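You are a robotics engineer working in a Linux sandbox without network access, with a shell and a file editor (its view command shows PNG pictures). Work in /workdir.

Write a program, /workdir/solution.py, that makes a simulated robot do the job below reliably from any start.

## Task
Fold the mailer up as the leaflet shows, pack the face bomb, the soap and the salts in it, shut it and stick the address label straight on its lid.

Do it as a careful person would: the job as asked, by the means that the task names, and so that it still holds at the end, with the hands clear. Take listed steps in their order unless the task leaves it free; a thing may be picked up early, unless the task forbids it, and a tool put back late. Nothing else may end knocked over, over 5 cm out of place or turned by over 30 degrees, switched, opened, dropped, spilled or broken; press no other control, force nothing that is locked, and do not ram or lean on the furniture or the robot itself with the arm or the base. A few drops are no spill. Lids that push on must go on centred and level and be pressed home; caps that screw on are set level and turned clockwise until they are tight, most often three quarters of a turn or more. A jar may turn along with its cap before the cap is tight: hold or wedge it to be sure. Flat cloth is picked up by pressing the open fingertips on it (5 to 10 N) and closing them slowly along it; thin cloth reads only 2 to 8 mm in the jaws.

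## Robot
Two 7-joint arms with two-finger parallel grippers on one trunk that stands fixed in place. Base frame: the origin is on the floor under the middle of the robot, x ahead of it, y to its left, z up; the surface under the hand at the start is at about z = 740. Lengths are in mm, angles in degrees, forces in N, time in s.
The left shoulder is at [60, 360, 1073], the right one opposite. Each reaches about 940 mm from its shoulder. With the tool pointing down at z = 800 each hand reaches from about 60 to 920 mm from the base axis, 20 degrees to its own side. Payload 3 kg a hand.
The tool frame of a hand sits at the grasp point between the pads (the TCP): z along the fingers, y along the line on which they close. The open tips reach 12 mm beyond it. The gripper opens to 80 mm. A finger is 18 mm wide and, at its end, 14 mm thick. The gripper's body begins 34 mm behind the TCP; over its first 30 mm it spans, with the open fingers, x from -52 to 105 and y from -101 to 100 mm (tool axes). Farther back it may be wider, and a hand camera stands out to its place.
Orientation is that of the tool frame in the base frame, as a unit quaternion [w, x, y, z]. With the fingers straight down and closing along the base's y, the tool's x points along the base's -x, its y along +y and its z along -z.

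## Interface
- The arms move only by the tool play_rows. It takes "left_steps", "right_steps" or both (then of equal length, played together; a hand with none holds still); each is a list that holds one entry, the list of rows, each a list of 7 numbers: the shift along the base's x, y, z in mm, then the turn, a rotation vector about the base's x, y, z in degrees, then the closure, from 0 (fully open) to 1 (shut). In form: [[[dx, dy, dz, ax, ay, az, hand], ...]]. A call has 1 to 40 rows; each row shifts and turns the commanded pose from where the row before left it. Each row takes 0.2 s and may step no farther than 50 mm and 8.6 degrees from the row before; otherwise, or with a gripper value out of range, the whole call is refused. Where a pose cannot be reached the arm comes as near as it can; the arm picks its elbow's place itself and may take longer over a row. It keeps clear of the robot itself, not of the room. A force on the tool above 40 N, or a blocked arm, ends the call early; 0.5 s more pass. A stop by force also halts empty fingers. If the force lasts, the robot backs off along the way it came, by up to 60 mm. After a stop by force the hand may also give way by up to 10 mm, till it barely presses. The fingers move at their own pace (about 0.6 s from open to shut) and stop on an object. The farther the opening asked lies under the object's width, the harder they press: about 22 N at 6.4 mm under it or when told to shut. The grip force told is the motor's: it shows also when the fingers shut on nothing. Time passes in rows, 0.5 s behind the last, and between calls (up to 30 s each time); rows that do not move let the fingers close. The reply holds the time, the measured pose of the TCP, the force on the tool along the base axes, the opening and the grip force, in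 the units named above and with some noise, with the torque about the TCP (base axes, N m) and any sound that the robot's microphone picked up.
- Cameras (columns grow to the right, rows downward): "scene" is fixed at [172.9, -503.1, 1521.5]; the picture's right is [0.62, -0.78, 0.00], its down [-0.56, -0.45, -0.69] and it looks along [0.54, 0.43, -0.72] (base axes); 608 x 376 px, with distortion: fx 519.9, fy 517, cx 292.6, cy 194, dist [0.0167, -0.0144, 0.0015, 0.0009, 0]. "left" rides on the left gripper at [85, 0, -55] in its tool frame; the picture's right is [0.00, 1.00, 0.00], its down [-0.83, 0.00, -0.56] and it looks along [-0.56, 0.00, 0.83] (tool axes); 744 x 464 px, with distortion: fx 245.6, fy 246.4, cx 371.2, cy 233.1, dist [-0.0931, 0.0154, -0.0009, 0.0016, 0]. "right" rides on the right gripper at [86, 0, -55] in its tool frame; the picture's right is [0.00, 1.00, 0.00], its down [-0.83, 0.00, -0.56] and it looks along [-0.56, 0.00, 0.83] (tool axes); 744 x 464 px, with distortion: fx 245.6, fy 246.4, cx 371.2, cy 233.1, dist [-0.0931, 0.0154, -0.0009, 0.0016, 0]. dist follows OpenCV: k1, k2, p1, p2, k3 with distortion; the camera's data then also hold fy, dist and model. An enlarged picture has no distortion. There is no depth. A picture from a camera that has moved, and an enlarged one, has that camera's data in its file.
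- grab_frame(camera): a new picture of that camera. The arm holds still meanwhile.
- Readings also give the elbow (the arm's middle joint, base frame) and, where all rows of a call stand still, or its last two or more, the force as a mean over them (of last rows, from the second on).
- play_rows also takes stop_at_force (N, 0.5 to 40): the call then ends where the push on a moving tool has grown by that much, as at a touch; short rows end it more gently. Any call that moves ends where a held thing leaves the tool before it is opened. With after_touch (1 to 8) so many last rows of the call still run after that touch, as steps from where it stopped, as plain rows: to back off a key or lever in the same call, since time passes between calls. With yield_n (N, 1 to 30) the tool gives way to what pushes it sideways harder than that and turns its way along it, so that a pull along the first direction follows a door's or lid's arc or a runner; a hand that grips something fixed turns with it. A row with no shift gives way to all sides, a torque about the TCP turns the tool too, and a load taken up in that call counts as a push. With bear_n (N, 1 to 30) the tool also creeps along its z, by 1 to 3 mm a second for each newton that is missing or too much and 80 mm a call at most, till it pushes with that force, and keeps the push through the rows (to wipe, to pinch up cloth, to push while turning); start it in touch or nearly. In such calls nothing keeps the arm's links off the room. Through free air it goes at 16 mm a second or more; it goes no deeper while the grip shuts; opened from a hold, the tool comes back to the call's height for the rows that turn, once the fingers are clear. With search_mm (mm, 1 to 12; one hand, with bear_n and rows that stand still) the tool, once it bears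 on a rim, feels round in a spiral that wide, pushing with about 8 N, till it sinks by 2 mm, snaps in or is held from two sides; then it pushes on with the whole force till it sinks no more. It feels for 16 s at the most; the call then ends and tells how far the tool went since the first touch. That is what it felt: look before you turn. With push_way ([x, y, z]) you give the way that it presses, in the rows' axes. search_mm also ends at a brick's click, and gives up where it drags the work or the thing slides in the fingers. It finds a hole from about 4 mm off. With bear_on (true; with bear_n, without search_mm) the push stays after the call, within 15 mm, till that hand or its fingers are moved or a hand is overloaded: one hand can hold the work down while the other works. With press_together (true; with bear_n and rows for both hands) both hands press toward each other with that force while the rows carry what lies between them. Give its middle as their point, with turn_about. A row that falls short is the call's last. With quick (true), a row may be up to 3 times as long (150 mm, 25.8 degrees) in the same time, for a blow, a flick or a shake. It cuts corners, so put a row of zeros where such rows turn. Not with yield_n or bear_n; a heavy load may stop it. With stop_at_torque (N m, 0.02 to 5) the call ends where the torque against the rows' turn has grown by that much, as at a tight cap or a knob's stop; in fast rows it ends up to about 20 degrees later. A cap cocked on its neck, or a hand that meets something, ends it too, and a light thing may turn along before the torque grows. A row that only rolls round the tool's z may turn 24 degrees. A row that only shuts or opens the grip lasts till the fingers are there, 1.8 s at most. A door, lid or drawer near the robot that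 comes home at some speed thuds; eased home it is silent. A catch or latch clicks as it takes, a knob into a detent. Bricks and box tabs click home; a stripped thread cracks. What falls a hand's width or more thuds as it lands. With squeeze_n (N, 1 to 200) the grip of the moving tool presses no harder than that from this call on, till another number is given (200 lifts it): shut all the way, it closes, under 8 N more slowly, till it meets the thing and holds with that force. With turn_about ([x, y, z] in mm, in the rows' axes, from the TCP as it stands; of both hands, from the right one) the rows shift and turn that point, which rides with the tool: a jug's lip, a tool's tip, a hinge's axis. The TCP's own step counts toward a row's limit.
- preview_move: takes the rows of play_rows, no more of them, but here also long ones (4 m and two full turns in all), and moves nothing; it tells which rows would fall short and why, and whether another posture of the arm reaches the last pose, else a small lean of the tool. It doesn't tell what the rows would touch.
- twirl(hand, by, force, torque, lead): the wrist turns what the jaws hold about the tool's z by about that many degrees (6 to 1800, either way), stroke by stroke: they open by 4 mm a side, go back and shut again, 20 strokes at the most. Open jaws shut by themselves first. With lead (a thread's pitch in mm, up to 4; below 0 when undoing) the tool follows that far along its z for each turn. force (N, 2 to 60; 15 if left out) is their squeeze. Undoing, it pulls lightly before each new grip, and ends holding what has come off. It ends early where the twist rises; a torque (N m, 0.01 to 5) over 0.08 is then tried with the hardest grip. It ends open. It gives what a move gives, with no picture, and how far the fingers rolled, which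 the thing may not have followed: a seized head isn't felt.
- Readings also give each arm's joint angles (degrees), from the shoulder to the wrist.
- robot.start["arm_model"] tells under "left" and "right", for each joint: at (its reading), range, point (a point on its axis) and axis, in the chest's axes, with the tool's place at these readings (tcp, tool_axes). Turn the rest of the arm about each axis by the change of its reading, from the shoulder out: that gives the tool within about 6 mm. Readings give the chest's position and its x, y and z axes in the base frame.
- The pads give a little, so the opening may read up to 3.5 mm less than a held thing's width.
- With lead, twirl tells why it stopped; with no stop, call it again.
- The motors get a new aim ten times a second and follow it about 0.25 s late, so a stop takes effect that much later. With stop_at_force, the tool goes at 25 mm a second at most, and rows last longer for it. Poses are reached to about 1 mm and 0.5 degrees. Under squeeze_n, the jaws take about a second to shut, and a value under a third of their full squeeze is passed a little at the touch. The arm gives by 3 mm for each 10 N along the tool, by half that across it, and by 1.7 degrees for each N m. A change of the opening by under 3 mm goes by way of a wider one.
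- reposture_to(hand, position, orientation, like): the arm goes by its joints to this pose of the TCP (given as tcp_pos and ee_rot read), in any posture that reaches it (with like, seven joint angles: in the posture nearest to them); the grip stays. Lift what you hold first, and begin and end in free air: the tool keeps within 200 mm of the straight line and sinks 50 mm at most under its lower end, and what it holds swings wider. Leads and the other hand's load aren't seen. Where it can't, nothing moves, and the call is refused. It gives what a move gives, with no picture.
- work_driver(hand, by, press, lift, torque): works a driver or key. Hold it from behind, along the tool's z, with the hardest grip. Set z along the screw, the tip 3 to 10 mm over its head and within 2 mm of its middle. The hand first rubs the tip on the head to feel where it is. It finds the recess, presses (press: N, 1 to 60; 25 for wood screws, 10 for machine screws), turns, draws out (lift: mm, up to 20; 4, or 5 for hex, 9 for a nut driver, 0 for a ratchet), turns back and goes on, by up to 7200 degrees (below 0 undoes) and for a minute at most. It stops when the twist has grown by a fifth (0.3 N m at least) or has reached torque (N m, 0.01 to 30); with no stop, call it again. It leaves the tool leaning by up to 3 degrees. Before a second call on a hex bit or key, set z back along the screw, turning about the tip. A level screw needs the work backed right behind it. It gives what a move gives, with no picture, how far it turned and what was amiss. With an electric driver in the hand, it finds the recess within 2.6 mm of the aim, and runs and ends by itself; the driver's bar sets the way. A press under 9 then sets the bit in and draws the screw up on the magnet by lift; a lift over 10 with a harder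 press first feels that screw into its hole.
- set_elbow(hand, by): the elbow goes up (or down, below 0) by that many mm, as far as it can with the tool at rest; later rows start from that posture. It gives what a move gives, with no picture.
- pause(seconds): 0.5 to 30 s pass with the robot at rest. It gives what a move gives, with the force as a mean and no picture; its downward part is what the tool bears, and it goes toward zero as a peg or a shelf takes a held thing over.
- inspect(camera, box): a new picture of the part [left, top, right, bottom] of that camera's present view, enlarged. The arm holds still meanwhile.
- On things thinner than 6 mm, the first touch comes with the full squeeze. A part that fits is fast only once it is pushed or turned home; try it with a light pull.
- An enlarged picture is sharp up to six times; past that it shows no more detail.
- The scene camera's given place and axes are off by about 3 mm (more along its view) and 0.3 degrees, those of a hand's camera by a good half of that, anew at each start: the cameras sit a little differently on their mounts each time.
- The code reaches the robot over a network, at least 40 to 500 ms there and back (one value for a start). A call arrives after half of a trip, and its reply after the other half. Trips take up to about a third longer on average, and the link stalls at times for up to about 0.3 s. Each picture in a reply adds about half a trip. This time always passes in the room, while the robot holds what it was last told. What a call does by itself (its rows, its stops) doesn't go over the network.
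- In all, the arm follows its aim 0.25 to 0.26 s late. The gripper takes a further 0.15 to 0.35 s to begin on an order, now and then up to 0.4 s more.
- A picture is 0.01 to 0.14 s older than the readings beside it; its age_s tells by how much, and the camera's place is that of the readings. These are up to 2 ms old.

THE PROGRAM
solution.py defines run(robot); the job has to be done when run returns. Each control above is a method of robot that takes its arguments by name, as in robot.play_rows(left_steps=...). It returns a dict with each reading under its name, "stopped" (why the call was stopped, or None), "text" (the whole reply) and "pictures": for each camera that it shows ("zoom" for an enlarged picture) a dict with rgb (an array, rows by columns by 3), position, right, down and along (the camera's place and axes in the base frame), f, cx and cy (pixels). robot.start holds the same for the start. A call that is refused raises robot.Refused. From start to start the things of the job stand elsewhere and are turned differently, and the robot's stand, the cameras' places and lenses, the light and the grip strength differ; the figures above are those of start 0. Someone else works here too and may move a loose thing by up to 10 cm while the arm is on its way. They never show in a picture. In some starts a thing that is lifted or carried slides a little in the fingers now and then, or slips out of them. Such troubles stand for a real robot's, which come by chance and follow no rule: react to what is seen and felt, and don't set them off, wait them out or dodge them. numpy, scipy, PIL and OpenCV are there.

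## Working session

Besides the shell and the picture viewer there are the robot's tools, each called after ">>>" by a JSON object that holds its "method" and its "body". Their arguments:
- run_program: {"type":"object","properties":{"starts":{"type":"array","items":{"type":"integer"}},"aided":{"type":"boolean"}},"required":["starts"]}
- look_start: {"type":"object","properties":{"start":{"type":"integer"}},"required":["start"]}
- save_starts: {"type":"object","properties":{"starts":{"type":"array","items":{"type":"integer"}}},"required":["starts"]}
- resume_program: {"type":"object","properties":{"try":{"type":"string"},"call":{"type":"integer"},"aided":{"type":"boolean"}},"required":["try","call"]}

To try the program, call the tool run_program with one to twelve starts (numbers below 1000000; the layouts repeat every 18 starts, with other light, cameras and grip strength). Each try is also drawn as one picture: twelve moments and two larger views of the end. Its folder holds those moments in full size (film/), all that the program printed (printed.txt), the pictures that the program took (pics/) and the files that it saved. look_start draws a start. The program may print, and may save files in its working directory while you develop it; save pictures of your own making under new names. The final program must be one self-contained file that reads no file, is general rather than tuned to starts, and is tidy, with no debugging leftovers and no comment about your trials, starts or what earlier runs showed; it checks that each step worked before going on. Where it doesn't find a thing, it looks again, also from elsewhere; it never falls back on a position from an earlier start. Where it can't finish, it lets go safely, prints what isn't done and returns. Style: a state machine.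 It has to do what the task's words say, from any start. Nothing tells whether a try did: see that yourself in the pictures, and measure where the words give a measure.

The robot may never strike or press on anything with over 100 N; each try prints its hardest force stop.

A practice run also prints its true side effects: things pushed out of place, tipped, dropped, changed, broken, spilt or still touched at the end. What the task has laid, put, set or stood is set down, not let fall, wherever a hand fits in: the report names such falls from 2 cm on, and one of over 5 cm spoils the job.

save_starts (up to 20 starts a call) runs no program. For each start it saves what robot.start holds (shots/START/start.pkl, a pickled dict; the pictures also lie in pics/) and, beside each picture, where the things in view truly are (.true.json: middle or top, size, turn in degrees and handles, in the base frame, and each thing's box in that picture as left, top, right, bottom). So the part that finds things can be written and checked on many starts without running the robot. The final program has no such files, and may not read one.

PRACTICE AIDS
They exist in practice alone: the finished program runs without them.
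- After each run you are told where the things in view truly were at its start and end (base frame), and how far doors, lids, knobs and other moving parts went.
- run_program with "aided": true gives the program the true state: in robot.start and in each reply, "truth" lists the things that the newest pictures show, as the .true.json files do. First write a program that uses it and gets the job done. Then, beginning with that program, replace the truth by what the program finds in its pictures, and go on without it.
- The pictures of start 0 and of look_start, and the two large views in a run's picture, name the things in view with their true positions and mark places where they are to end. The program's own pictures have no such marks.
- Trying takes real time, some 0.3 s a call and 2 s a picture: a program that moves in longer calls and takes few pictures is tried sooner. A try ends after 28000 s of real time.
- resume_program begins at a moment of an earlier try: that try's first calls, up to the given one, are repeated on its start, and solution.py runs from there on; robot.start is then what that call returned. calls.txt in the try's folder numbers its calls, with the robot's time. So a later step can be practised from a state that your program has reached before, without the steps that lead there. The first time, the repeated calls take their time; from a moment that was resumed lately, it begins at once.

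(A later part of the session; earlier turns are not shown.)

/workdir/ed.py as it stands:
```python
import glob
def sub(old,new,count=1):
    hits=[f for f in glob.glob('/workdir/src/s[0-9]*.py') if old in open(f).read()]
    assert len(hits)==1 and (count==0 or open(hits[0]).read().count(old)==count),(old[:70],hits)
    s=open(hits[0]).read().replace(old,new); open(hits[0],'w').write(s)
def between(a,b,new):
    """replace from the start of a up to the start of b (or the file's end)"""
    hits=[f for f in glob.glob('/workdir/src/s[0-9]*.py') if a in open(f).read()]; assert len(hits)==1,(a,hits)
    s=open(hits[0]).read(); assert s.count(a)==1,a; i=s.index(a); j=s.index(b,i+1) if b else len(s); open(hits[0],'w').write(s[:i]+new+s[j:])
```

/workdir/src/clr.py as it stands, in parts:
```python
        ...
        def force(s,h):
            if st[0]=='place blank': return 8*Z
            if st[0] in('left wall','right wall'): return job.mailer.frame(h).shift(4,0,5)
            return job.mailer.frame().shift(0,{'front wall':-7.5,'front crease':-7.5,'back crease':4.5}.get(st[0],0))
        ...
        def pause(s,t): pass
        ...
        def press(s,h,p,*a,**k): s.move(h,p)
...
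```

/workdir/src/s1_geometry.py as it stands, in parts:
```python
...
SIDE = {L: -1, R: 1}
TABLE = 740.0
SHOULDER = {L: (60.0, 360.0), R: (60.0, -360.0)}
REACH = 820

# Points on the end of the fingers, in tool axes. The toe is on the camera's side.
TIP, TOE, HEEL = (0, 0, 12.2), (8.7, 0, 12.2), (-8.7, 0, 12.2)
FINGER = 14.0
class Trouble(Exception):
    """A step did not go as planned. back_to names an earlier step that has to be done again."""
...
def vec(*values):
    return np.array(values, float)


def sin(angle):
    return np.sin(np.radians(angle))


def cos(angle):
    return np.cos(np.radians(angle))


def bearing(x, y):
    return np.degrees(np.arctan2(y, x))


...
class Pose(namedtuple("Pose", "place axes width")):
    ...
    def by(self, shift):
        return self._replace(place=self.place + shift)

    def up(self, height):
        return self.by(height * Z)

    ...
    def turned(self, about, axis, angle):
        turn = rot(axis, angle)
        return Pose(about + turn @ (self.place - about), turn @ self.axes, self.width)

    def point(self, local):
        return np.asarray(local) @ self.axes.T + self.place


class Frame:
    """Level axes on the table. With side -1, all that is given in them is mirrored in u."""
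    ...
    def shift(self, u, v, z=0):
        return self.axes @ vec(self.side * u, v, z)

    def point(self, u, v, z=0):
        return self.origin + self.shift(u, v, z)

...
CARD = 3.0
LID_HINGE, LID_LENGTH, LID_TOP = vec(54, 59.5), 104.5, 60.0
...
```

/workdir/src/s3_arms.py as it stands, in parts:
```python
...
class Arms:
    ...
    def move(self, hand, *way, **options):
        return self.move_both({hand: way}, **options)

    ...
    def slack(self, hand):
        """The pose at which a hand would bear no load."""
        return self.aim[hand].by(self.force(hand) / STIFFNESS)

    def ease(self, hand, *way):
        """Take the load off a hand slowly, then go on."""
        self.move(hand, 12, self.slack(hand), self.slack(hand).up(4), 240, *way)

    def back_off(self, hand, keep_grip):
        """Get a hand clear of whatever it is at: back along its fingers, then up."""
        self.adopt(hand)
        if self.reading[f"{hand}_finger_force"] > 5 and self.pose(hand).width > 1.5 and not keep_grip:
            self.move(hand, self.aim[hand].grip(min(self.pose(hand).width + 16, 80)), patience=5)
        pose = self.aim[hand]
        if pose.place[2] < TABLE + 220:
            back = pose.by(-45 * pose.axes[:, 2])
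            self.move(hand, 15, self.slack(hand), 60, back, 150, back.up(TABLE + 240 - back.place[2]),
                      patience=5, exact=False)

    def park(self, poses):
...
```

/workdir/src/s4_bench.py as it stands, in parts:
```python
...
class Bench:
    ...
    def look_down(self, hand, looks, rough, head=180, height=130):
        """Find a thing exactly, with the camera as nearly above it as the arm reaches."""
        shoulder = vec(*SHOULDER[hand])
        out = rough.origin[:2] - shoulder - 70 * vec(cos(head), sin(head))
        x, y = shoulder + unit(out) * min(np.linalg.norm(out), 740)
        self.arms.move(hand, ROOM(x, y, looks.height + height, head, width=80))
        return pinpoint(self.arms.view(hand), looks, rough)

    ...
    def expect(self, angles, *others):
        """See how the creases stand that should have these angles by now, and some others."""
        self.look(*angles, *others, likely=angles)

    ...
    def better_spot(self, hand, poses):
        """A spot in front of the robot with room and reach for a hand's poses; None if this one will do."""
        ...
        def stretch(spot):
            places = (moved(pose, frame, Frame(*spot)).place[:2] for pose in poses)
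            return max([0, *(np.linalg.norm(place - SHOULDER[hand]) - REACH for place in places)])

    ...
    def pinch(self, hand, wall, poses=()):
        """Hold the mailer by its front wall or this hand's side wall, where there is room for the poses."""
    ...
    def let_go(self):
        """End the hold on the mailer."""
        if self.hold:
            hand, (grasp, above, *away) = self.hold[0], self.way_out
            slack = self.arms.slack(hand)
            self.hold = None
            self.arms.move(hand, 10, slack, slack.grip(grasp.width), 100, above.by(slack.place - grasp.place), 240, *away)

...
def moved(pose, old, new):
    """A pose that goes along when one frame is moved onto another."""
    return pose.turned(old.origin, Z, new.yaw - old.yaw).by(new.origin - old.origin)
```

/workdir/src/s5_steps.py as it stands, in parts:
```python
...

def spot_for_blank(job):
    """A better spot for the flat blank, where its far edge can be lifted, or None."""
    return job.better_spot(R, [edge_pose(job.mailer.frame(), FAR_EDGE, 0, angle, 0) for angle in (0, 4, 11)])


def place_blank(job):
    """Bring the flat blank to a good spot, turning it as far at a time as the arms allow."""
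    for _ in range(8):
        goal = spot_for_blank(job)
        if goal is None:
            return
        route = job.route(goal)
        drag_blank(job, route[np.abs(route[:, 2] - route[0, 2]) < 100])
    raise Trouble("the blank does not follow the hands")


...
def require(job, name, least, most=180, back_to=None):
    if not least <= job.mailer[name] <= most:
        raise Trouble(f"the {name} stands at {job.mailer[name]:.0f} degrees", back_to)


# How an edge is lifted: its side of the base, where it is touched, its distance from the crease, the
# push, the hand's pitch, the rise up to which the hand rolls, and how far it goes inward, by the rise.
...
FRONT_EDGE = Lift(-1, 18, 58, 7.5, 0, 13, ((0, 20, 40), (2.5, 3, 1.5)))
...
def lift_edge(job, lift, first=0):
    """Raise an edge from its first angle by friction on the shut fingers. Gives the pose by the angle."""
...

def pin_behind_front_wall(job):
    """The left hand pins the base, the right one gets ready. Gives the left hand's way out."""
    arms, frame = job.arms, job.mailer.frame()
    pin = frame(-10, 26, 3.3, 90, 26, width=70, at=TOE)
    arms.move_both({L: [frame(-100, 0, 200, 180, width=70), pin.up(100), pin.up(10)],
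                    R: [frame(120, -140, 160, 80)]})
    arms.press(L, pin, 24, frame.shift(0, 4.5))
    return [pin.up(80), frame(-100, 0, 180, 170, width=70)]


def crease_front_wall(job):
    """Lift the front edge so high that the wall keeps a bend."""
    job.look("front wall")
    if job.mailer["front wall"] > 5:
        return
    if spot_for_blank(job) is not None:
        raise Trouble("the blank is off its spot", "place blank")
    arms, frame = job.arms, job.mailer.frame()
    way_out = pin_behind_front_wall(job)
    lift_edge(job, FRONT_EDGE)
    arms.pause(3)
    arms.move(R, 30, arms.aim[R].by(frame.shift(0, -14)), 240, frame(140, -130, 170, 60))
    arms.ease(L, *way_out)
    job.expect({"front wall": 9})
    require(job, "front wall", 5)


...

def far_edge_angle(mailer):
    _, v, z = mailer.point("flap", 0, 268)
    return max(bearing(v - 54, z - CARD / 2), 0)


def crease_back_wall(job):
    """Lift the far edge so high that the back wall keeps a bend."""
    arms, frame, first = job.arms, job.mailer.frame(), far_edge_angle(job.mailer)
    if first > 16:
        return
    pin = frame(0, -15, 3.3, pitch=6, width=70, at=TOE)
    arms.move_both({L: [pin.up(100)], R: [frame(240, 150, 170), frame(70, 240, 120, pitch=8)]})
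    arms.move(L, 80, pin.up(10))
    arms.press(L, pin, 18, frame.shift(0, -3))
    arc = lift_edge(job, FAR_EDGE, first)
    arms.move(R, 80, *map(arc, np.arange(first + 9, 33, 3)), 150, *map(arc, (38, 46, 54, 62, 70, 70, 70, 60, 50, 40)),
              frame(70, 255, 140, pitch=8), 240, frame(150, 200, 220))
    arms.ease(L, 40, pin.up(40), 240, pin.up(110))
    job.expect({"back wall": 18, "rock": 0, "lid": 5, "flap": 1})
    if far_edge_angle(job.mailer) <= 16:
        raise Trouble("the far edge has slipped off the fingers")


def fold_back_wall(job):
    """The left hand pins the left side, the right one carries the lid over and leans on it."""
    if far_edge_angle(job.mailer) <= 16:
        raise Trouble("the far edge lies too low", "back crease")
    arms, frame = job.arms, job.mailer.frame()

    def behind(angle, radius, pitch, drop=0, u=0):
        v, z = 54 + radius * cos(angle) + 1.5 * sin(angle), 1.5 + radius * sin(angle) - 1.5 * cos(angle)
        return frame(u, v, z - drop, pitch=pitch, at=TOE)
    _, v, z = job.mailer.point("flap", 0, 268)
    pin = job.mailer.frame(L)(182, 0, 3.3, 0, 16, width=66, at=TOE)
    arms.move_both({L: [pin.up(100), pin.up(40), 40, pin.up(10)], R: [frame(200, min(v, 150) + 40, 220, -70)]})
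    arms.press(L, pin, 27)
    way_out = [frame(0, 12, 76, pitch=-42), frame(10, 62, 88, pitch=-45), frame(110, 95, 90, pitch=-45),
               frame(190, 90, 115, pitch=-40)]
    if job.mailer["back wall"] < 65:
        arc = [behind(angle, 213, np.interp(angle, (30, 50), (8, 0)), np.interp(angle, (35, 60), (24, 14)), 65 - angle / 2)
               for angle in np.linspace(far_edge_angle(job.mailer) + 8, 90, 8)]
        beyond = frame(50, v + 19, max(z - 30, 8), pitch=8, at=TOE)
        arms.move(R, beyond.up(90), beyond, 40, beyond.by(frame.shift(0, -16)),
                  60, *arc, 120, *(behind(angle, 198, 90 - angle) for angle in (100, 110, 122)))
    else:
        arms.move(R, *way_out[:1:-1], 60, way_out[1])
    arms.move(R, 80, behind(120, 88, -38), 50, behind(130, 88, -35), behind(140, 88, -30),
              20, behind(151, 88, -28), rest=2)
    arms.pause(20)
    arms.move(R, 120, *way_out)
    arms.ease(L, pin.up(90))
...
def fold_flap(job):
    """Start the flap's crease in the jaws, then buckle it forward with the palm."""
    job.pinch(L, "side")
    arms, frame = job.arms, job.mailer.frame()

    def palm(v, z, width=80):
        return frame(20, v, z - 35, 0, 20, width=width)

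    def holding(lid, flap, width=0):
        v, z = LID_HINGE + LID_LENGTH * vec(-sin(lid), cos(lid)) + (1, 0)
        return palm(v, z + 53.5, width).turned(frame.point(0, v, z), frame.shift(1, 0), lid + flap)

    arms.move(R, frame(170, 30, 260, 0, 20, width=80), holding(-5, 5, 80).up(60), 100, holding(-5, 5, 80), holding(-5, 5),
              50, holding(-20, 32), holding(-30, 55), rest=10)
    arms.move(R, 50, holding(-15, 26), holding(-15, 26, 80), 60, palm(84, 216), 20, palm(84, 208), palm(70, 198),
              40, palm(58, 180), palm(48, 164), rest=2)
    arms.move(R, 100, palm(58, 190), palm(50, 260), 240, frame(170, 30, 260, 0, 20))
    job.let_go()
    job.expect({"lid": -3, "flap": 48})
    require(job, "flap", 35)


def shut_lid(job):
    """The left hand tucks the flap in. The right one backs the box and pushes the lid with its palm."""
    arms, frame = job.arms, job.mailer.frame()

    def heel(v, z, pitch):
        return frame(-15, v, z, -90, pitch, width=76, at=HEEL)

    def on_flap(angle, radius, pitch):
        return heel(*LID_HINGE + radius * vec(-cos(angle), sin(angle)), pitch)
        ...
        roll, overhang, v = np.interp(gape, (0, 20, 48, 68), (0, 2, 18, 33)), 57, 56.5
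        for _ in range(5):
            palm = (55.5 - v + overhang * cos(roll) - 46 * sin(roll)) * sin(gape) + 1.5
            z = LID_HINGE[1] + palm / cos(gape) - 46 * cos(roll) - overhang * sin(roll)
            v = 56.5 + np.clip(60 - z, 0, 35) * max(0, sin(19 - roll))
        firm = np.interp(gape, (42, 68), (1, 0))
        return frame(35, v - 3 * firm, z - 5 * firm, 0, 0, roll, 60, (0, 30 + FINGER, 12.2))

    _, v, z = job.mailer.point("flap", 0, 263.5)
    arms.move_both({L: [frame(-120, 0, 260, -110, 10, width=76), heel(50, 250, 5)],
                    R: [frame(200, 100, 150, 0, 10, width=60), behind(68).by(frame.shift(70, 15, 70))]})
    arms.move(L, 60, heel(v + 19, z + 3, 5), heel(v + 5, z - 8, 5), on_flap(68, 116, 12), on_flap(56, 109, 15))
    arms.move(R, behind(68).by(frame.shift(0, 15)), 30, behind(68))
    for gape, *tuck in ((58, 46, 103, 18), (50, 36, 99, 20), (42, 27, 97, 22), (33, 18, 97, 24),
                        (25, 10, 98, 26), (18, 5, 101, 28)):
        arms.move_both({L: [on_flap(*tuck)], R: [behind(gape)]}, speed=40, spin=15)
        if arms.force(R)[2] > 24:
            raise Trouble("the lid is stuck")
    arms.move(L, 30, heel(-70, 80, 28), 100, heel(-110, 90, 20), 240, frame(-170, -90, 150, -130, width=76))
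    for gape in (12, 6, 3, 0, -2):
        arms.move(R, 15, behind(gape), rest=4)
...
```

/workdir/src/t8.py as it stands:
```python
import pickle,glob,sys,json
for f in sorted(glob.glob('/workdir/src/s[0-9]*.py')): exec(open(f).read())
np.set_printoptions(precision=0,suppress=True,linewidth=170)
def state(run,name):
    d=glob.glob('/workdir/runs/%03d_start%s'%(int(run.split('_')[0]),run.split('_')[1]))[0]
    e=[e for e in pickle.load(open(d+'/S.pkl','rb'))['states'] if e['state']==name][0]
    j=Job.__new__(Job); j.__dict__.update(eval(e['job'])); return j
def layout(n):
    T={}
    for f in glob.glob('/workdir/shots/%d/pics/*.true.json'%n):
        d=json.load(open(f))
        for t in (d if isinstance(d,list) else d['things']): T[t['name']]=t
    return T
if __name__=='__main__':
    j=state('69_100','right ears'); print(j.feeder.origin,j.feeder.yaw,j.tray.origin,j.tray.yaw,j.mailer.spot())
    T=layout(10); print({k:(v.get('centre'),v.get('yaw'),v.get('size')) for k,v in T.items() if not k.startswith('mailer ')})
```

```bash
cd /workdir; cat > /tmp/e4.py <<'EOF'
from ed import *
sub('''SHOULDER = {L: (60.0, 360.0), R: (60.0, -360.0)}
REACH = 820
''','''SHOULDER = {L: (60.0, 360.0, 1073.0), R: (60.0, -360.0, 1073.0)}
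# The wrist, in tool axes, and how far from the shoulder it gets with ease.
WRIST, REACH = (0, 0, -210), 780
''')
sub('shoulder = vec(*SHOULDER[hand])','shoulder = vec(*SHOULDER[hand][:2])')
sub('''            places = (moved(pose, frame, Frame(*spot)).place[:2] for pose in poses)
            return max([0, *(np.linalg.norm(place - SHOULDER[hand]) - REACH for place in places)])''',
'''            wrists = (moved(pose, frame, Frame(*spot)).point(WRIST) for pose in poses)
            return max([0, *(np.linalg.norm(wrist - SHOULDER[hand]) - REACH for wrist in wrists)])''')
between('def spot_for_blank','def place_blank','''def behind_far_edge(frame, v=250, z=90):
    return frame(50, v + 19, max(z - 30, 8), pitch=8, at=TOE)


def spot_for_blank(job):
    """A better spot for the flat blank, where its far edge is in reach, or None."""
    return job.better_spot(R, [behind_far_edge(job.mailer.frame())])


''')
between('# How an edge is lifted','def pin_behind_front_wall','''def lift_front_edge(job):
    """Raise the blank's front edge by friction on the shut fingers of the right hand.

    The hand rolls as it rises, so that more of the finger overlaps the edge. Gives the pose on
    the edge as a function of the wall's angle and the hand's lean.
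    """
    arms, frame, push = job.arms, job.mailer.frame(), 7.5

    def on_edge(angle, inward, lean=0):
        v = 54 + (58 - inward) * cos(angle) + 1.5 * sin(angle)
        z = 1.5 + (58 - inward * min(1, angle / 30)) * sin(angle) - 1.5 * cos(angle)
        head, roll = np.interp(z, (12, 26), (83, 90)), min(23, 1.75 * z)
        return frame(18, -v, z + 0.5, head, -lean, -roll, at=(8.7, -FINGER, 12.2))

    start, inward, outward = on_edge(0, -5), 1.5, frame.shift(0, -1)
    arms.move(R, start.up(50), start.up(6), 20, start.up(3), 4, start.up(1.5), rest=2)
    lag = arms.lag(R)[2]
    arms.move(R, 4, start.up(lag), on_edge(0, inward).up(lag), rest=2)
    while (force := arms.force(R) @ outward) < push - 1.5:
        inward += (push - force) / 3
        if inward > 10:
            raise Trouble("the fingers do not meet the blank's edge")
        arms.move(R, 4, on_edge(0, inward).up(lag), rest=2)

    def arc(angle, lean=0):
        pose = on_edge(angle, np.interp(angle, (0, 20, 44), (2.5, 3, 1.5)), lean)
        return pose.by(outward * (force / 3 - inward)).up(lag)

    arms.move(R, 40, *map(arc, (2, 4, 7, 10, 13, 16, 20, 23.5, 26.5)), rest=2)
    if arms.force(R) @ outward < 1.5:
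        raise Trouble("the blank's edge has slipped off the fingers")
    return arc


''')
sub('lift_edge(job, FRONT_EDGE)','lift_front_edge(job)',2)
between('def far_edge_angle','def fold_back_wall','''def crease_back_wall(job):
    """The right hand pins the back wall, the left one tips the base up against it."""
    if job.mailer["back wall"] > 15:
        return
    job.pinch(L, "front", [behind_far_edge(job.mailer.frame())])
    arms, frame = job.arms, job.mailer.frame()
    tipped = partial(arms.aim[L].turned, frame.point(0, 54, CARD / 2), frame.shift(-1, 0))
    pin, aside = frame(55, 80, 3.3, 90, 24, width=40, at=TOE), frame(150, 60, 190, 30, 20, width=40)
    arms.move(R, aside, pin.up(60), 100, pin.up(10))
    arms.press(R, pin, 22)
    arms.move(L, 60, *map(tipped, range(5, 56, 5)), rest=2)
    arms.pause(8)
    arms.move(L, 60, *map(tipped, (50, 45, 40, 35, 30)))
    arms.ease(R, 60, pin.up(40), 240, pin.up(110), aside)
    arms.move(L, *map(tipped, range(24, -1, -6)), stop_at_force=12)
    job.let_go()
    job.expect({"back wall": 26, "rock": 0, "lid": 0}, "front wall")
    require(job, "back wall", 15)


''')
sub('''    if far_edge_angle(job.mailer) <= 16:
        raise Trouble("the far edge lies too low", "back crease")
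''','''    require(job, "back wall", 15, back_to="back crease")
''')
sub('np.linspace(far_edge_angle(job.mailer) + 8, 90, 8)','np.linspace(bearing(v - 54, z) + 8, 90, 8)')
sub('beyond = frame(50, v + 19, max(z - 30, 8), pitch=8, at=TOE)','beyond = behind_far_edge(frame, v, z)')
sub('beyond.up(90), beyond','beyond.up(55), beyond')
sub('''            self.move(hand, 15, self.slack(hand), 60, back, 150, back.up(TABLE + 240 - back.place[2]),
                      patience=5, exact=False)
''','''            self.move(hand, 15, self.slack(hand), 60, back, patience=5, exact=False)
            clear = self.aim[hand].by((0, -70 * SIDE[hand], TABLE + 240 - self.aim[hand].place[2]))
            self.move(hand, 150, clear, patience=5, exact=False)
''')
sub('back along its fingers, then up."""','back along its fingers, then up and aside."""')
between('def shut_lid(','    _, v, z = job.mailer.point("flap", 0, 263.5)','''def behind_lid(frame, gape):
    """The right hand with a finger at the back wall and its palm on the lid, which gapes by an angle."""
    roll, overhang, v = np.interp(gape, (0, 20, 48, 68), (0, 2, 18, 33)), 57, 56.5
    for _ in range(5):
        palm = (55.5 - v + overhang * cos(roll) - 46 * sin(roll)) * sin(gape) + 1.5
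        z = LID_HINGE[1] + palm / cos(gape) - 46 * cos(roll) - overhang * sin(roll)
        v = 56.5 + np.clip(60 - z, 0, 35) * max(0, sin(19 - roll))
    firm = np.interp(gape, (42, 68), (1, 0))
    return frame(35, v - 3 * firm, z - 5 * firm, 0, 0, roll, 60, (0, 30 + FINGER, 12.2))


def way_behind_lid(frame):
    return [behind_lid(frame, 68).by(frame.shift(*off)) for off in ((70, 15, 70), (0, 15, 0))]


def shut_lid(job):
    """The left hand tucks the flap in. The right one backs the box and pushes the lid with its palm."""
    if job.better_spot(R, way_behind_lid(job.mailer.frame())) is not None:
        job.pinch(L, "side", way_behind_lid(job.mailer.frame()))
        job.let_go()
    arms, frame = job.arms, job.mailer.frame()
    behind = partial(behind_lid, frame)

    def heel(v, z, pitch):
        return frame(-15, v, z, -90, pitch, width=76, at=HEEL)

    def on_flap(angle, radius, pitch):
        return heel(*LID_HINGE + radius * vec(-cos(angle), sin(angle)), pitch)

''')
sub('''    if job.better_spot(R, way_behind_lid(job.mailer.frame())) is not None:
        job.pinch(L, "side", way_behind_lid(job.mailer.frame()))
        job.let_go()
''','')
sub('behind(68).by(frame.shift(70, 15, 70))]})','way_behind_lid(frame)[0]]})')
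sub('arms.move(R, behind(68).by(frame.shift(0, 15)), 30, behind(68))','arms.move(R, way_behind_lid(frame)[1], 30, behind(68))')
sub('''    job.pinch(L, "side")
''','''    job.pinch(L, "side", way_behind_lid(job.mailer.frame()))
''')
EOF
PYTHONPATH=. python3 /tmp/e4.py; cd src; OMP_NUM_THREADS=1 python3 clr.py | grep -v DEV | cut -c1-230; cd ..; ./mk "@74_105:back crease" "=right ears"
```

```text
0 (545,-89,-97)  
1 (563,103,238) (521,40,266) (528,77,267) (543,75,272) (530,54,266) (544,58,271) (525,32,266)  right wall R/lb=5
2 (544,-125,-100) (539,-110,-99)  
3 (545,-36,-94)  
4 (545,-21,-93)  
5 (546,-97,-98)  
6 (545,-97,-98)  
7 (544,-63,-96) (517,-56,-107) (538,-32,-96)  left ears L/tr=8; right wall R/fd=7[352.   9.  82.]; right wall R/lb=6
8 (547,19,-100) (548,32,-105) (521,-14,-102) (546,11,-91) (537,2,-93)  right wall R/lb=7
9 (543,-15,-93) (539,1,-95)  
10 (543,-22,-93) (506,-22,-98) (536,13,-95) (545,-12,-93)  
11 (579,62,208) (542,-11,267)  place blank M/tr=2; right ears R/fd=6[221.  70.  78.]; right wall R/lb=4
12 (545,-128,-100) (532,-127,-105) (546,-104,-98)  left ears L/tr=8
13 (545,-127,-100) (541,-118,-102)  
14 (604,-70,187) (550,-119,261)  
15 (547,1,246) (543,-15,267) (528,13,261) (545,0,268) (541,25,269) (543,-14,267)  right wall R/fd=7[352.   9.  82.]; right wall R/lb=6
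16 (601,25,187) (543,-15,267)  
17 (545,-27,-94)  
074_start105 111 back crease
```

>>> {"method": "resume_program", "body": {"try": "074_start105", "call": 111, "aided": true}}

```text
start 105: the program ran to its end; ended at 315 s after 32 calls; force stops 1, the hardest at 40 N; side effects: none; picture: runs/075_start105/film.png
truly, at the start (base frame, mm): mailer middle [611.0, 29.0, 741.0], turned 151.0 degrees; face bomb middle [425.0, 352.0, 756.0], turned -163.0 degrees; mailer inside top [609.0, 25.0, 743.0], turned 151.0 degrees; soap middle [507.0, 329.0, 754.0], turned -105.0 degrees; salts middle [589.0, 307.0, 755.0], turned -105.0 degrees; address label middle [565.0, -329.0, 815.0], turned -121.0 degrees; mailer lid middle [531.0, -114.0, 741.0], turned to -0.0 degrees (shut 90.0, open 0.0); mailer back wall middle [571.0, -44.0, 741.0], turned to -0.0 degrees (shut 90.0, open 0.0); mailer tuck flap middle [493.0, -182.0, 741.0], turned to -0.0 degrees (shut 90.0, open 0.0); mailer right lid wing middle [436.0, -62.0, 741.0], turned to 0.0 degrees (shut 90.0, open 0.0); mailer left lid wing middle [625.0, -168.0, 741.0], turned to 0.0 degrees (shut 90.0, open 0.0); mailer right back ear middle [468.0, 16.0, 741.0], turned to 0.0 degrees (shut 90.0, open 0.0); mailer left back ear middle [675.0, -100.0, 741.0], turned to 0.0 degrees (shut 90.0, open 0.0); mailer right outer wall middle [500.0, 91.0, 741.0], turned to -0.0 degrees (shut 90.0, open 0.0); mailer left outer wall middle [723.0, -34.0, 741.0], turned to -0.0 degrees (shut 90.0, open 0.0); mailer right wall top middle [472.0, 107.0, 741.0], turned to 0.0 degrees (shut 90.0, open 0.0)
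truly, at the end (base frame, mm): mailer middle [515.0, 5.0, 741.0], turned -90.0 degrees; face bomb middle [425.0, 352.0, 756.0], turned -163.0 degrees; mailer inside top [519.0, 5.0, 743.0], turned -90.0 degrees; soap middle [507.0, 329.0, 754.0], turned -105.0 degrees; salts middle [589.0, 307.0, 755.0], turned -105.0 degrees; address label middle [565.0, -329.0, 815.0], turned -121.0 degrees; mailer right lid wing middle [568.0, -103.0, 852.0], turned to 0.8 degrees (shut 90.0, open 0.0); mailer left lid wing middle [567.0, 114.0, 852.0], turned to 0.3 degrees (shut 90.0, open 0.0); mailer tuck flap middle [561.0, 5.0, 929.0], turned to 1.0 degrees (shut 90.0, open 0.0); mailer left front ear middle [452.0, 123.0, 768.0], turned to -13.1 degrees (shut 90.0, open 0.0); mailer right front ear middle [453.0, -113.0, 768.0], turned to -13.1 degrees (shut 90.0, open 0.0); mailer lid middle [568.0, 5.0, 852.0], turned to 8.2 degrees (shut 90.0, open 0.0); mailer right back ear middle [575.0, -113.0, 769.0], turned to -8.3 degrees (shut 90.0, open 0.0); mailer right wall top middle [516.0, -155.0, 742.0], turned to 0.0 degrees (shut 90.0, open 0.0); mailer left wall top middle [515.0, 165.0, 742.0], turned to -0.4 degrees (shut 90.0, open 0.0); mailer right outer wall middle [516.0, -122.0, 742.0], turned to 0.0 degrees (shut 90.0, open 0.0)
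truly, parts that move: mailer lid turns from 90 (shut) to 0 (open) degrees: -0 at the start, -0.1 to 17.4 on the way, 8.2 at the end; mailer back wall turns from 90 (shut) to 0 (open) degrees: -0 at the start, -0.1 to 145.1 on the way, 145.1 at the end; mailer tuck flap turns from 90 (shut) to 0 (open) degrees: -0 at the start, -0 to 2.9 on the way, 1 at the end; mailer right lid wing turns from 90 (shut) to 0 (open) degrees: 0 at the start, 0 to 0.8 on the way, 0.8 at the end; mailer left lid wing turns from 90 (shut) to 0 (open) degrees: 0 at the start, 0 to 0.4 on the way, 0.3 at the end; mailer right back ear turns from 90 (shut) to 0 (open) degrees: 0 at the start, -8.3 to 1 on the way, -8.3 at the end; mailer left back ear turns from 90 (shut) to 0 (open) degrees: 0 at the start, -20.7 to 0.4 on the way, -8.3 at the end; mailer right outer wall turns from 90 (shut) to 0 (open) degrees: -0 at the start, -0 to 2.4 on the way, 0 at the end
```

```bash
cd /workdir; ./lg 75_105 0 1000
```

```text
111 run:1581 L(483,155,230)w80 R(465,-144,230)w80
!111 == back crease
112 hold L(-63,-55,34)(0,0,3)w3 R(150,-68,230)w80 F=86 feL=-13 feR=-13
114 sure M(0,2,-0)
115 sure M(0,2,-0)
   seen (541,1,267) (-1.8,0.2,0.4)
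116 wall R(55,72,15)w39
117 ress R(55,74,7)(2,-3,12)w39 M(0,2,-0)
118 ress R(55,74,6)(0,-3,20)w39 M(0,2,-0)
119 ress M(0,2,-0)
120 ress R(55,74,6)(1,-1,23)w39 M(0,2,-0)
121 wall L(-63,18,110)(-1,-1,-2)w3 M(-0,24,-0) B=54
122 wall M(-0,24,-0)
123 wall L(-62,-25,86)(1,3,-3)w3 M(1,9,0) B=30
124 ease L(-63,-25,86)w3 R(149,61,190)w39 M(1,7,-0)
125 wall L(-62,-56,35)w3 B=24
126 let_go:838 L(-188,-72,125)w34 M(-2,-16,5)
130 sure M(-2,-16,5)
131 sure M(-2,-16,5)
   seen (520,4,272) (-6.2,0.1,0.1) B=25 rock=0 lid=-0 F=54
!131 == back wall
132 wall L(-173,-0,17)w66 R(198,190,221)
133 ress L(-173,1,5)(-3,-2,13)w66
134 ress L(-173,1,5)(-1,-2,24)w66
135 ress L(-173,1,5)(-1,1,26)w66
136 wall R(-1,-43,168) M(0,-2,-1) lid=17 flap=3
137 wall R(0,-12,46)(0,6,10) M(0,-2,-1) B=142 beL=-10
138 wall R(0,-13,44)(-0,2,5) M(0,-2,-1) B=145 lid=14 beL=-21
139 wall R(191,89,117) M(0,-2,-2) beL=-8 beR=-8
140 ease L(-172,-3,97)w66 M(-1,-2,-1)
142 sure M(-2,-4,-2)
143 sure M(-1,-4,-2)
   seen (513,5,270) (-1.8,0.1,0.1) B=104 rock=0 lid=9 flap=0 beL=-11 beR=-10
!143 == right ears
```

```bash
cd /workdir/src; cat tl.py; python3 tl.py 75_105 131
```

```text
"""tl RUN CALL... : re-run recognise on a look and draw it"""
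import sys
from tv import *
ims=[]
for a in sys.argv[1:]:
    if '_' in a: log=load(a); V=views_of(log); continue
    e=[e for e in log if 'measure' in e and e['n']>=int(a)][0]; vs=[V[n][1]() for n in range(e['n']-e['measure']+1,e['n']+1)]
    m=recognise(vs,[Mailer(e['before']).changed(e['likely'])]*1+[Mailer(e['before'])] if e.get('likely') else [Mailer(e['before'])],e['names']); T=true_mailer(list(things(log,e['n']).values()),Mailer(e['before']))
    print(e['n'],{n:(round(m[n]),round(T[n])) for n in e['names']},'share %.2f'%share_found(vs,m),agreement(vs,m),agreement(vs,T))
    ims+=[draw(v,m,sc=1.3)[:540,170:800] for v in vs]
sheet(ims,2)
131 {'back wall': (0, 24), 'rock': (25, 0), 'lid': (0, 0), 'front wall': (54, 82)} share 0.83 425.0 -281.5
```

View /workdir/pics/m.png

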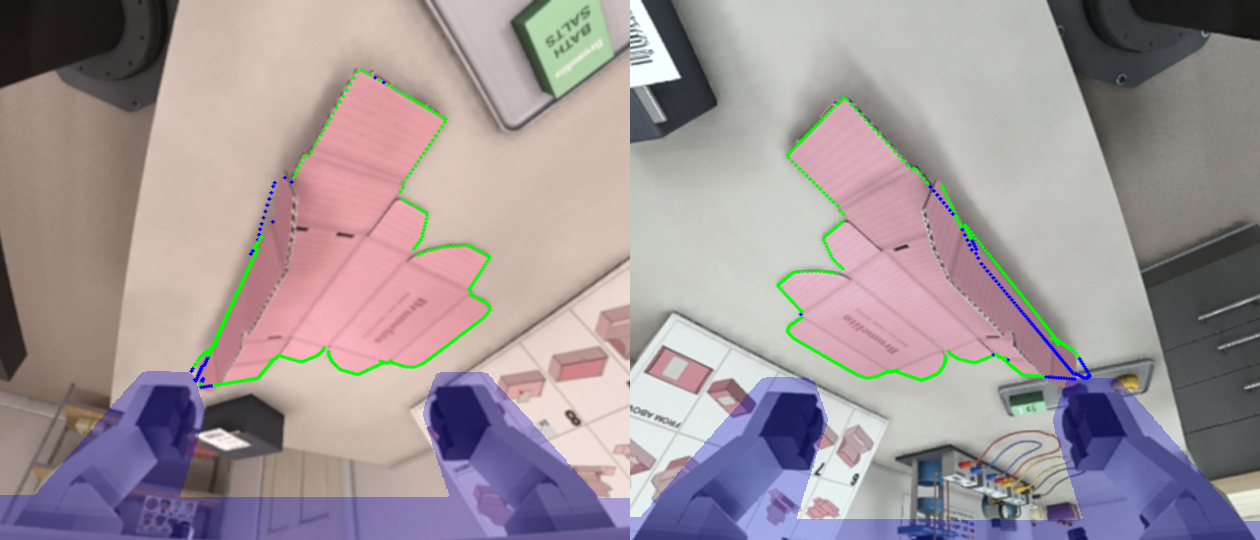

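```bash
cd /workdir; cat > /tmp/e5.py <<'EOF'
from ed import *
between('    tipped = partial(arms.aim[L]','def fold_back_wall','''    level = arms.aim[L]

    def tipped(angle, pose=level):
        return pose.turned(frame.point(0, 54, CARD / 2), frame.shift(-1, 0), angle)

    pin, aside = frame(55, 80, 3.3, 90, 24, width=40, at=TOE), frame(150, 60, 190, 30, 20, width=40)
    arms.move(R, aside, pin.up(60), 100, pin.up(10))
    arms.press(R, pin, 22)
    arms.move(L, 60, *map(tipped, range(5, 56, 5)), rest=2)
    arms.pause(8)
    arms.move(L, 60, *map(tipped, range(49, 23, -5)))
    # The lid now outweighs the rest, so the blank stays tipped.
    job.way_out = [tipped(24, pose) for pose in job.way_out]
    arms.ease(R, 60, pin.up(40), 240, pin.up(110), aside)
    job.let_go()
    job.expect({"rock": 24, "back wall": 0})
    require(job, "back wall", 15)


''')
EOF
PYTHONPATH=. python3 /tmp/e5.py; ./mk
```

```text
(no output)
```

>>> {"method": "run_program", "body": {"starts": [103,105,106,107], "aided": true}}

```text
start 103: the program ran to its end; ended at 857 s after 363 calls; force stops 0; side effects: none; picture: runs/076_start103/film.png
truly, at the start (base frame, mm): mailer middle [521.0, -144.0, 741.0], turned -61.0 degrees; face bomb middle [479.0, 166.0, 756.0], turned -75.0 degrees; mailer inside top [525.0, -142.0, 743.0], turned -61.0 degrees; soap middle [503.0, 248.0, 754.0], turned -17.0 degrees; salts middle [527.0, 329.0, 755.0], turned -17.0 degrees; address label middle [539.0, -499.0, 815.0], turned -55.0 degrees; mailer right outer wall middle [582.0, -256.0, 741.0], turned to -0.0 degrees (shut 90.0, open 0.0); mailer right front ear middle [506.0, -287.0, 741.0], turned to -0.0 degrees (shut 90.0, open 0.0); mailer right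 wall top middle [598.0, -284.0, 741.0], turned to 0.0 degrees (shut 90.0, open 0.0); mailer right inner wall middle [613.0, -312.0, 741.0], turned to 0.0 degrees (shut 90.0, open 0.0); mailer front wall middle [449.0, -184.0, 741.0], turned to 0.0 degrees (shut 90.0, open 0.0); mailer right back ear middle [650.0, -209.0, 741.0], turned to 0.0 degrees (shut 90.0, open 0.0); mailer back wall middle [594.0, -104.0, 741.0], turned to -0.0 degrees (shut 90.0, open 0.0); label feeder middle [575.0, -475.0, 777.0], turned -55.0 degrees; mailer right lid wing middle [718.0, -160.0, 741.0], turned to 0.0 degrees (shut 90.0, open 0.0); mailer left front ear middle [393.0, -79.0, 741.0], turned to -0.0 degrees (shut 90.0, open 0.0)
truly, at the end (base frame, mm): address label middle [539.0, -130.0, 799.0], turned -101.0 degrees; mailer left wall top middle [552.0, -36.0, 800.0], turned to 80.0 degrees (shut 90.0, open 0.0); mailer right wall top middle [517.0, -223.0, 800.0], turned to 81.7 degrees (shut 90.0, open 0.0); mailer right front ear middle [485.0, -217.0, 771.0], turned to 89.4 degrees (shut 90.0, open 0.0); mailer left front ear middle [520.0, -30.0, 771.0], turned to 89.5 degrees (shut 90.0, open 0.0); mailer right lid wing middle [520.0, -213.0, 776.0], turned to 94.7 degrees (shut 90.0, open 0.0); mailer left lid wing middle [551.0, -45.0, 776.0], turned to 94.1 degrees (shut 90.0, open 0.0); mailer right outer wall middle [517.0, -226.0, 771.0], turned to 89.6 degrees (shut 90.0, open 0.0); mailer left outer wall middle [552.0, -33.0, 771.0], turned to 89.6 degrees (shut 90.0, open 0.0); mailer left inner wall middle [551.0, -40.0, 772.0], turned to 99.2 degrees (shut 90.0, open 0.0); mailer right inner wall middle [518.0, -219.0, 772.0], turned to 97.5 degrees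 (shut 90.0, open 0.0); mailer lid middle [535.0, -129.0, 797.0], turned to 91.2 degrees (shut 90.0, open 0.0); mailer front wall middle [479.0, -119.0, 770.0], turned to 85.9 degrees (shut 90.0, open 0.0); mailer tuck flap middle [484.0, -120.0, 769.0], turned to 88.2 degrees (shut 90.0, open 0.0); mailer back wall middle [587.0, -139.0, 771.0], turned to 91.3 degrees (shut 90.0, open 0.0); label feeder middle [574.0, -475.0, 777.0], turned -55.0 degrees
truly, parts that move: mailer right outer wall turns from 90 (shut) to 0 (open) degrees: -0 at the start, -0 to 90.4 on the way, 89.6 at the end; mailer right front ear turns from 90 (shut) to 0 (open) degrees: -0 at the start, -27.9 to 152.6 on the way, 89.4 at the end; mailer right wall top turns from 90 (shut) to 0 (open) degrees: 0 at the start, 0 to 94.5 on the way, 81.7 at the end; mailer right inner wall turns from 90 (shut) to 0 (open) degrees: 0 at the start, 0 to 107.6 on the way, 97.5 at the end; mailer front wall turns from 90 (shut) to 0 (open) degrees: 0 at the start, 0 to 146.7 on the way, 85.9 at the end; mailer right back ear turns from 90 (shut) to 0 (open) degrees: 0 at the start, -10.9 to 144.8 on the way, 89.5 at the end; mailer back wall turns from 90 (shut) to 0 (open) degrees: -0 at the start, -0 to 146.5 on the way, 91.3 at the end; mailer right lid wing turns from 90 (shut) to 0 (open) degrees: 0 at the start, 0 to 162.3 on the way, 94.7 at the end

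start 105: the program ran to its end; ended at 916 s after 406 calls; force stops 1, the hardest at 40 N; side effects: none; picture: runs/076_start105/film.png
truly, at the start (base frame, mm): mailer middle [611.0, 29.0, 741.0], turned 151.0 degrees; face bomb middle [425.0, 352.0, 756.0], turned -163.0 degrees; mailer inside top [609.0, 25.0, 743.0], turned 151.0 degrees; soap middle [507.0, 329.0, 754.0], turned -105.0 degrees; salts middle [589.0, 307.0, 755.0], turned -105.0 degrees; address label middle [565.0, -329.0, 815.0], turned -121.0 degrees; mailer lid middle [531.0, -114.0, 741.0], turned to -0.0 degrees (shut 90.0, open 0.0); mailer back wall middle [571.0, -44.0, 741.0], turned to -0.0 degrees (shut 90.0, open 0.0); mailer tuck flap middle [493.0, -182.0, 741.0], turned to -0.0 degrees (shut 90.0, open 0.0); mailer right lid wing middle [436.0, -62.0, 741.0], turned to 0.0 degrees (shut 90.0, open 0.0); mailer left lid wing middle [625.0, -168.0, 741.0], turned to 0.0 degrees (shut 90.0, open 0.0); mailer right back ear middle [468.0, 16.0, 741.0], turned to 0.0 degrees (shut 90.0, open 0.0); mailer left back ear middle [675.0, -100.0, 741.0], turned to 0.0 degrees (shut 90.0, open 0.0); mailer right outer wall middle [500.0, 91.0, 741.0], turned to -0.0 degrees (shut 90.0, open 0.0); mailer left outer wall middle [723.0, -34.0, 741.0], turned to -0.0 degrees (shut 90.0, open 0.0); mailer right wall top middle [472.0, 107.0, 741.0], turned to 0.0 degrees (shut 90.0, open 0.0)
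truly, at the end (base frame, mm): address label middle [546.0, -6.0, 799.0], turned -93.0 degrees; mailer right wall top middle [535.0, -99.0, 800.0], turned to 84.7 degrees (shut 90.0, open 0.0); mailer left wall top middle [545.0, 91.0, 800.0], turned to 86.7 degrees (shut 90.0, open 0.0); mailer right front ear middle [502.0, -97.0, 771.0], turned to 89.4 degrees (shut 90.0, open 0.0); mailer left front ear middle [512.0, 93.0, 771.0], turned to 89.4 degrees (shut 90.0, open 0.0); mailer right lid wing middle [537.0, -90.0, 776.0], turned to 92.6 degrees (shut 90.0, open 0.0); mailer left lid wing middle [546.0, 83.0, 776.0], turned to 91.1 degrees (shut 90.0, open 0.0); mailer right outer wall middle [535.0, -102.0, 771.0], turned to 89.5 degrees (shut 90.0, open 0.0); mailer left outer wall middle [545.0, 95.0, 771.0], turned to 89.5 degrees (shut 90.0, open 0.0); mailer right inner wall middle [535.0, -95.0, 772.0], turned to 94.6 degrees (shut 90.0, open 0.0); mailer left inner wall middle [544.0, 88.0, 771.0], turned to 92.6 degrees (shut 90.0, open 0.0); mailer lid middle [541.0, -4.0, 797.0], turned to 92.2 degrees (shut 90.0, open 0.0); mailer front wall middle [483.0, -1.0, 770.0], turned to 85.3 degrees (shut 90.0, open 0.0); mailer tuck flap middle [489.0, -1.0, 769.0], turned to 87.2 degrees (shut 90.0, open 0.0); mailer back wall middle [593.0, -6.0, 771.0], turned to 90.4 degrees (shut 90.0, open 0.0); order pan middle [507.0, 329.0, 745.0], turned -105.0 degrees
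truly, parts that move: mailer lid turns from 90 (shut) to 0 (open) degrees: -0 at the start, -32.1 to 92.2 on the way, 92.2 at the end; mailer back wall turns from 90 (shut) to 0 (open) degrees: -0 at the start, -0.1 to 147.1 on the way, 90.4 at the end; mailer tuck flap turns from 90 (shut) to 0 (open) degrees: -0 at the start, -0 to 108.8 on the way, 87.2 at the end; mailer right lid wing turns from 90 (shut) to 0 (open) degrees: 0 at the start, 0 to 159.6 on the way, 92.6 at the end; mailer left lid wing turns from 90 (shut) to 0 (open) degrees: 0 at the start, 0 to 157.2 on the way, 91.1 at the end; mailer right back ear turns from 90 (shut) to 0 (open) degrees: 0 at the start, -12.1 to 145.5 on the way, 89.5 at the end; mailer left back ear turns from 90 (shut) to 0 (open) degrees: 0 at the start, -26.3 to 152.1 on the way, 89.5 at the end; mailer right outer wall turns from 90 (shut) to 0 (open) degrees: -0 at the start, -0 to 90.4 on the way, 89.5 at the end

start 106: the program ran to its end; ended at 709 s after 298 calls; force stops 0; side effects: none; picture: runs/076_start106/film.png
truly, at the start (base frame, mm): mailer middle [684.0, 9.0, 741.0], turned 92.0 degrees; face bomb middle [809.0, 278.0, 756.0], turned 23.0 degrees; mailer inside top [680.0, 9.0, 743.0], turned 92.0 degrees; soap middle [725.0, 290.0, 754.0], turned 81.0 degrees; salts middle [641.0, 303.0, 755.0], turned 81.0 degrees; address label middle [626.0, -350.0, 815.0], turned -111.0 degrees; mailer right inner wall middle [677.0, 201.0, 741.0], turned to 0.0 degrees (shut 90.0, open 0.0); mailer right wall top middle [678.0, 169.0, 741.0], turned to 0.0 degrees (shut 90.0, open 0.0); mailer right back ear middle [598.0, 125.0, 741.0], turned to 0.0 degrees (shut 90.0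, open 0.0); order pan middle [725.0, 290.0, 745.0], turned 81.0 degrees; mailer right outer wall middle [679.0, 137.0, 741.0], turned to -0.0 degrees (shut 90.0, open 0.0); mailer right lid wing middle [515.0, 111.0, 741.0], turned to 0.0 degrees (shut 90.0, open 0.0); mailer right front ear middle [761.0, 131.0, 741.0], turned to -0.0 degrees (shut 90.0, open 0.0); label feeder middle [666.0, -365.0, 777.0], turned -111.0 degrees; mailer left inner wall middle [691.0, -182.0, 741.0], turned to 0.0 degrees (shut 90.0, open 0.0); mailer left wall top middle [690.0, -150.0, 741.0], turned to 0.0 degrees (shut 90.0, open 0.0)
truly, at the end (base frame, mm): mailer middle [499.0, -527.0, 741.0], turned 15.0 degrees; face bomb middle [438.0, 8.0, 752.0], turned 34.0 degrees; mailer inside top [498.0, -523.0, 743.0], turned 15.0 degrees; soap middle [727.0, 291.0, 754.0], turned 81.0 degrees; salts middle [641.0, 303.0, 755.0], turned 81.0 degrees; address label middle [626.0, -350.0, 815.0], turned -111.0 degrees; mailer tuck flap middle [473.0, -427.0, 922.0], turned to 0.3 degrees (shut 90.0, open 0.0); mailer lid middle [479.0, -451.0, 849.0], turned to -11.4 degrees (shut 90.0, open 0.0); mailer right lid wing middle [584.0, -423.0, 849.0], turned to 0.3 degrees (shut 90.0, open 0.0); mailer right wall top middle [591.0, -502.0, 800.0], turned to 79.8 degrees (shut 90.0, open 0.0); mailer left lid wing middle [375.0, -479.0, 849.0], turned to 1.4 degrees (shut 90.0, open 0.0); mailer right front ear middle [600.0, -533.0, 771.0], turned to 89.4 degrees (shut 90.0, open 0.0); mailer right outer wall middle [595.0, -501.0, 771.0], turned to 89.6 degrees (shut 90.0, open 0.0); mailer right inner wall middle [588.0, -503.0, 772.0], turned to 99.3 degrees (shut 90.0, open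 0.0); mailer right back ear middle [583.0, -469.0, 772.0], turned to 89.6 degrees (shut 90.0, open 0.0); mailer back wall middle [485.0, -471.0, 770.0], turned to 82.7 degrees (shut 90.0, open 0.0)
truly, parts that move: mailer right inner wall turns from 90 (shut) to 0 (open) degrees: 0 at the start, 0 to 109.1 on the way, 99.3 at the end; mailer right wall top turns from 90 (shut) to 0 (open) degrees: 0 at the start, 0 to 96.1 on the way, 79.8 at the end; mailer right back ear turns from 90 (shut) to 0 (open) degrees: 0 at the start, -11.6 to 145.9 on the way, 89.6 at the end; mailer right outer wall turns from 90 (shut) to 0 (open) degrees: -0 at the start, -0 to 90.4 on the way, 89.6 at the end; mailer right lid wing turns from 90 (shut) to 0 (open) degrees: 0 at the start, 0 to 0.4 on the way, 0.3 at the end; mailer right front ear turns from 90 (shut) to 0 (open) degrees: -0 at the start, -22.1 to 152.7 on the way, 89.4 at the end; mailer left inner wall turns from 90 (shut) to 0 (open) degrees: 0 at the start, 0 to 110.1 on the way, 98.7 at the end; mailer left wall top turns from 90 (shut) to 0 (open) degrees: 0 at the start, -0.9 to 94.7 on the way, 80.5 at the end

start 107: the program ran to its end; ended at 820 s after 343 calls; force stops 0; side effects: none; picture: runs/076_start107/film.png
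truly, at the start (base frame, mm): mailer middle [548.0, -18.0, 741.0], turned -97.0 degrees; face bomb middle [472.0, 265.0, 756.0], turned -139.0 degrees; mailer inside top [552.0, -18.0, 743.0], turned -97.0 degrees; soap middle [556.0, 278.0, 754.0], turned -81.0 degrees; salts middle [640.0, 292.0, 755.0], turned -81.0 degrees; address label middle [600.0, -459.0, 815.0], turned -70.0 degrees; mailer right inner wall middle [526.0, -208.0, 741.0], turned to 0.0 degrees (shut 90.0, open 0.0); mailer right wall top middle [530.0, -177.0, 741.0], turned to 0.0 degrees (shut 90.0, open 0.0); mailer right outer wall middle [533.0, -144.0, 741.0], turned to -0.0 degrees (shut 90.0, open 0.0); mailer right front ear middle [453.0, -126.0, 741.0], turned to -0.0 degrees (shut 90.0, open 0.0); mailer right back ear middle [616.0, -145.0, 741.0], turned to 0.0 degrees (shut 90.0, open 0.0); order pan middle [556.0, 278.0, 745.0], turned -81.0 degrees; mailer left inner wall middle [570.0, 173.0, 741.0], turned to 0.0 degrees (shut 90.0, open 0.0); mailer left front ear middle [481.0, 109.0, 741.0], turned to -0.0 degrees (shut 90.0, open 0.0); mailer front wall middle [466.0, -8.0, 741.0], turned to 0.0 degrees (shut 90.0, open 0.0); mailer left wall top middle [567.0, 141.0, 741.0], turned to 0.0 degrees (shut 90.0, open 0.0)
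truly, at the end (base frame, mm): address label middle [550.0, -30.0, 799.0], turned -95.0 degrees; mailer right wall top middle [536.0, -123.0, 800.0], turned to 80.3 degrees (shut 90.0, open 0.0); mailer left wall top middle [550.0, 67.0, 800.0], turned to 79.9 degrees (shut 90.0, open 0.0); mailer right front ear middle [503.0, -120.0, 771.0], turned to 89.4 degrees (shut 90.0, open 0.0); mailer left front ear middle [518.0, 70.0, 771.0], turned to 89.5 degrees (shut 90.0, open 0.0); mailer right lid wing middle [537.0, -113.0, 776.0], turned to 92.9 degrees (shut 90.0, open 0.0); mailer left lid wing middle [550.0, 58.0, 776.0], turned to 93.2 degrees (shut 90.0, open 0.0); mailer right outer wall middle [535.0, -126.0, 771.0], turned to 89.6 degrees (shut 90.0, open 0.0); mailer right inner wall middle [536.0, -119.0, 772.0], turned to 98.9 degrees (shut 90.0, open 0.0); mailer left outer wall middle [551.0, 71.0, 771.0], turned to 89.6 degrees (shut 90.0, open 0.0); mailer left inner wall middle [550.0, 64.0, 772.0], turned to 99.3 degrees (shut 90.0, open 0.0); mailer lid middle [543.0, -28.0, 797.0], turned to 91.4 degrees (shut 90.0, open 0.0); mailer front wall middle [487.0, -23.0, 770.0], turned to 85.6 degrees (shut 90.0, open 0.0); mailer tuck flap middle [492.0, -24.0, 769.0], turned to 88.1 degrees (shut 90.0, open 0.0); mailer back wall middle [596.0, -32.0, 771.0], turned to 91.2 degrees (shut 90.0, open 0.0); order pan middle [556.0, 278.0, 745.0], turned -81.0 degrees
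truly, parts that move: mailer right inner wall turns from 90 (shut) to 0 (open) degrees: 0 at the start, 0 to 109.6 on the way, 98.9 at the end; mailer right wall top turns from 90 (shut) to 0 (open) degrees: 0 at the start, 0 to 93.8 on the way, 80.3 at the end; mailer right outer wall turns from 90 (shut) to 0 (open) degrees: -0 at the start, -0 to 90.4 on the way, 89.6 at the end; mailer right front ear turns from 90 (shut) to 0 (open) degrees: -0 at the start, -27.9 to 151.7 on the way, 89.4 at the end; mailer right back ear turns from 90 (shut) to 0 (open) degrees: 0 at the start, -9.1 to 146 on the way, 89.5 at the end; mailer left inner wall turns from 90 (shut) to 0 (open) degrees: 0 at the start, 0 to 110.7 on the way, 99.3 at the end; mailer left front ear turns from 90 (shut) to 0 (open) degrees: -0 at the start, -27.9 to 153.8 on the way, 89.5 at the end; mailer front wall turns from 90 (shut) to 0 (open) degrees: 0 at the start, 0 to 146.8 on the way, 85.6 at the end
```

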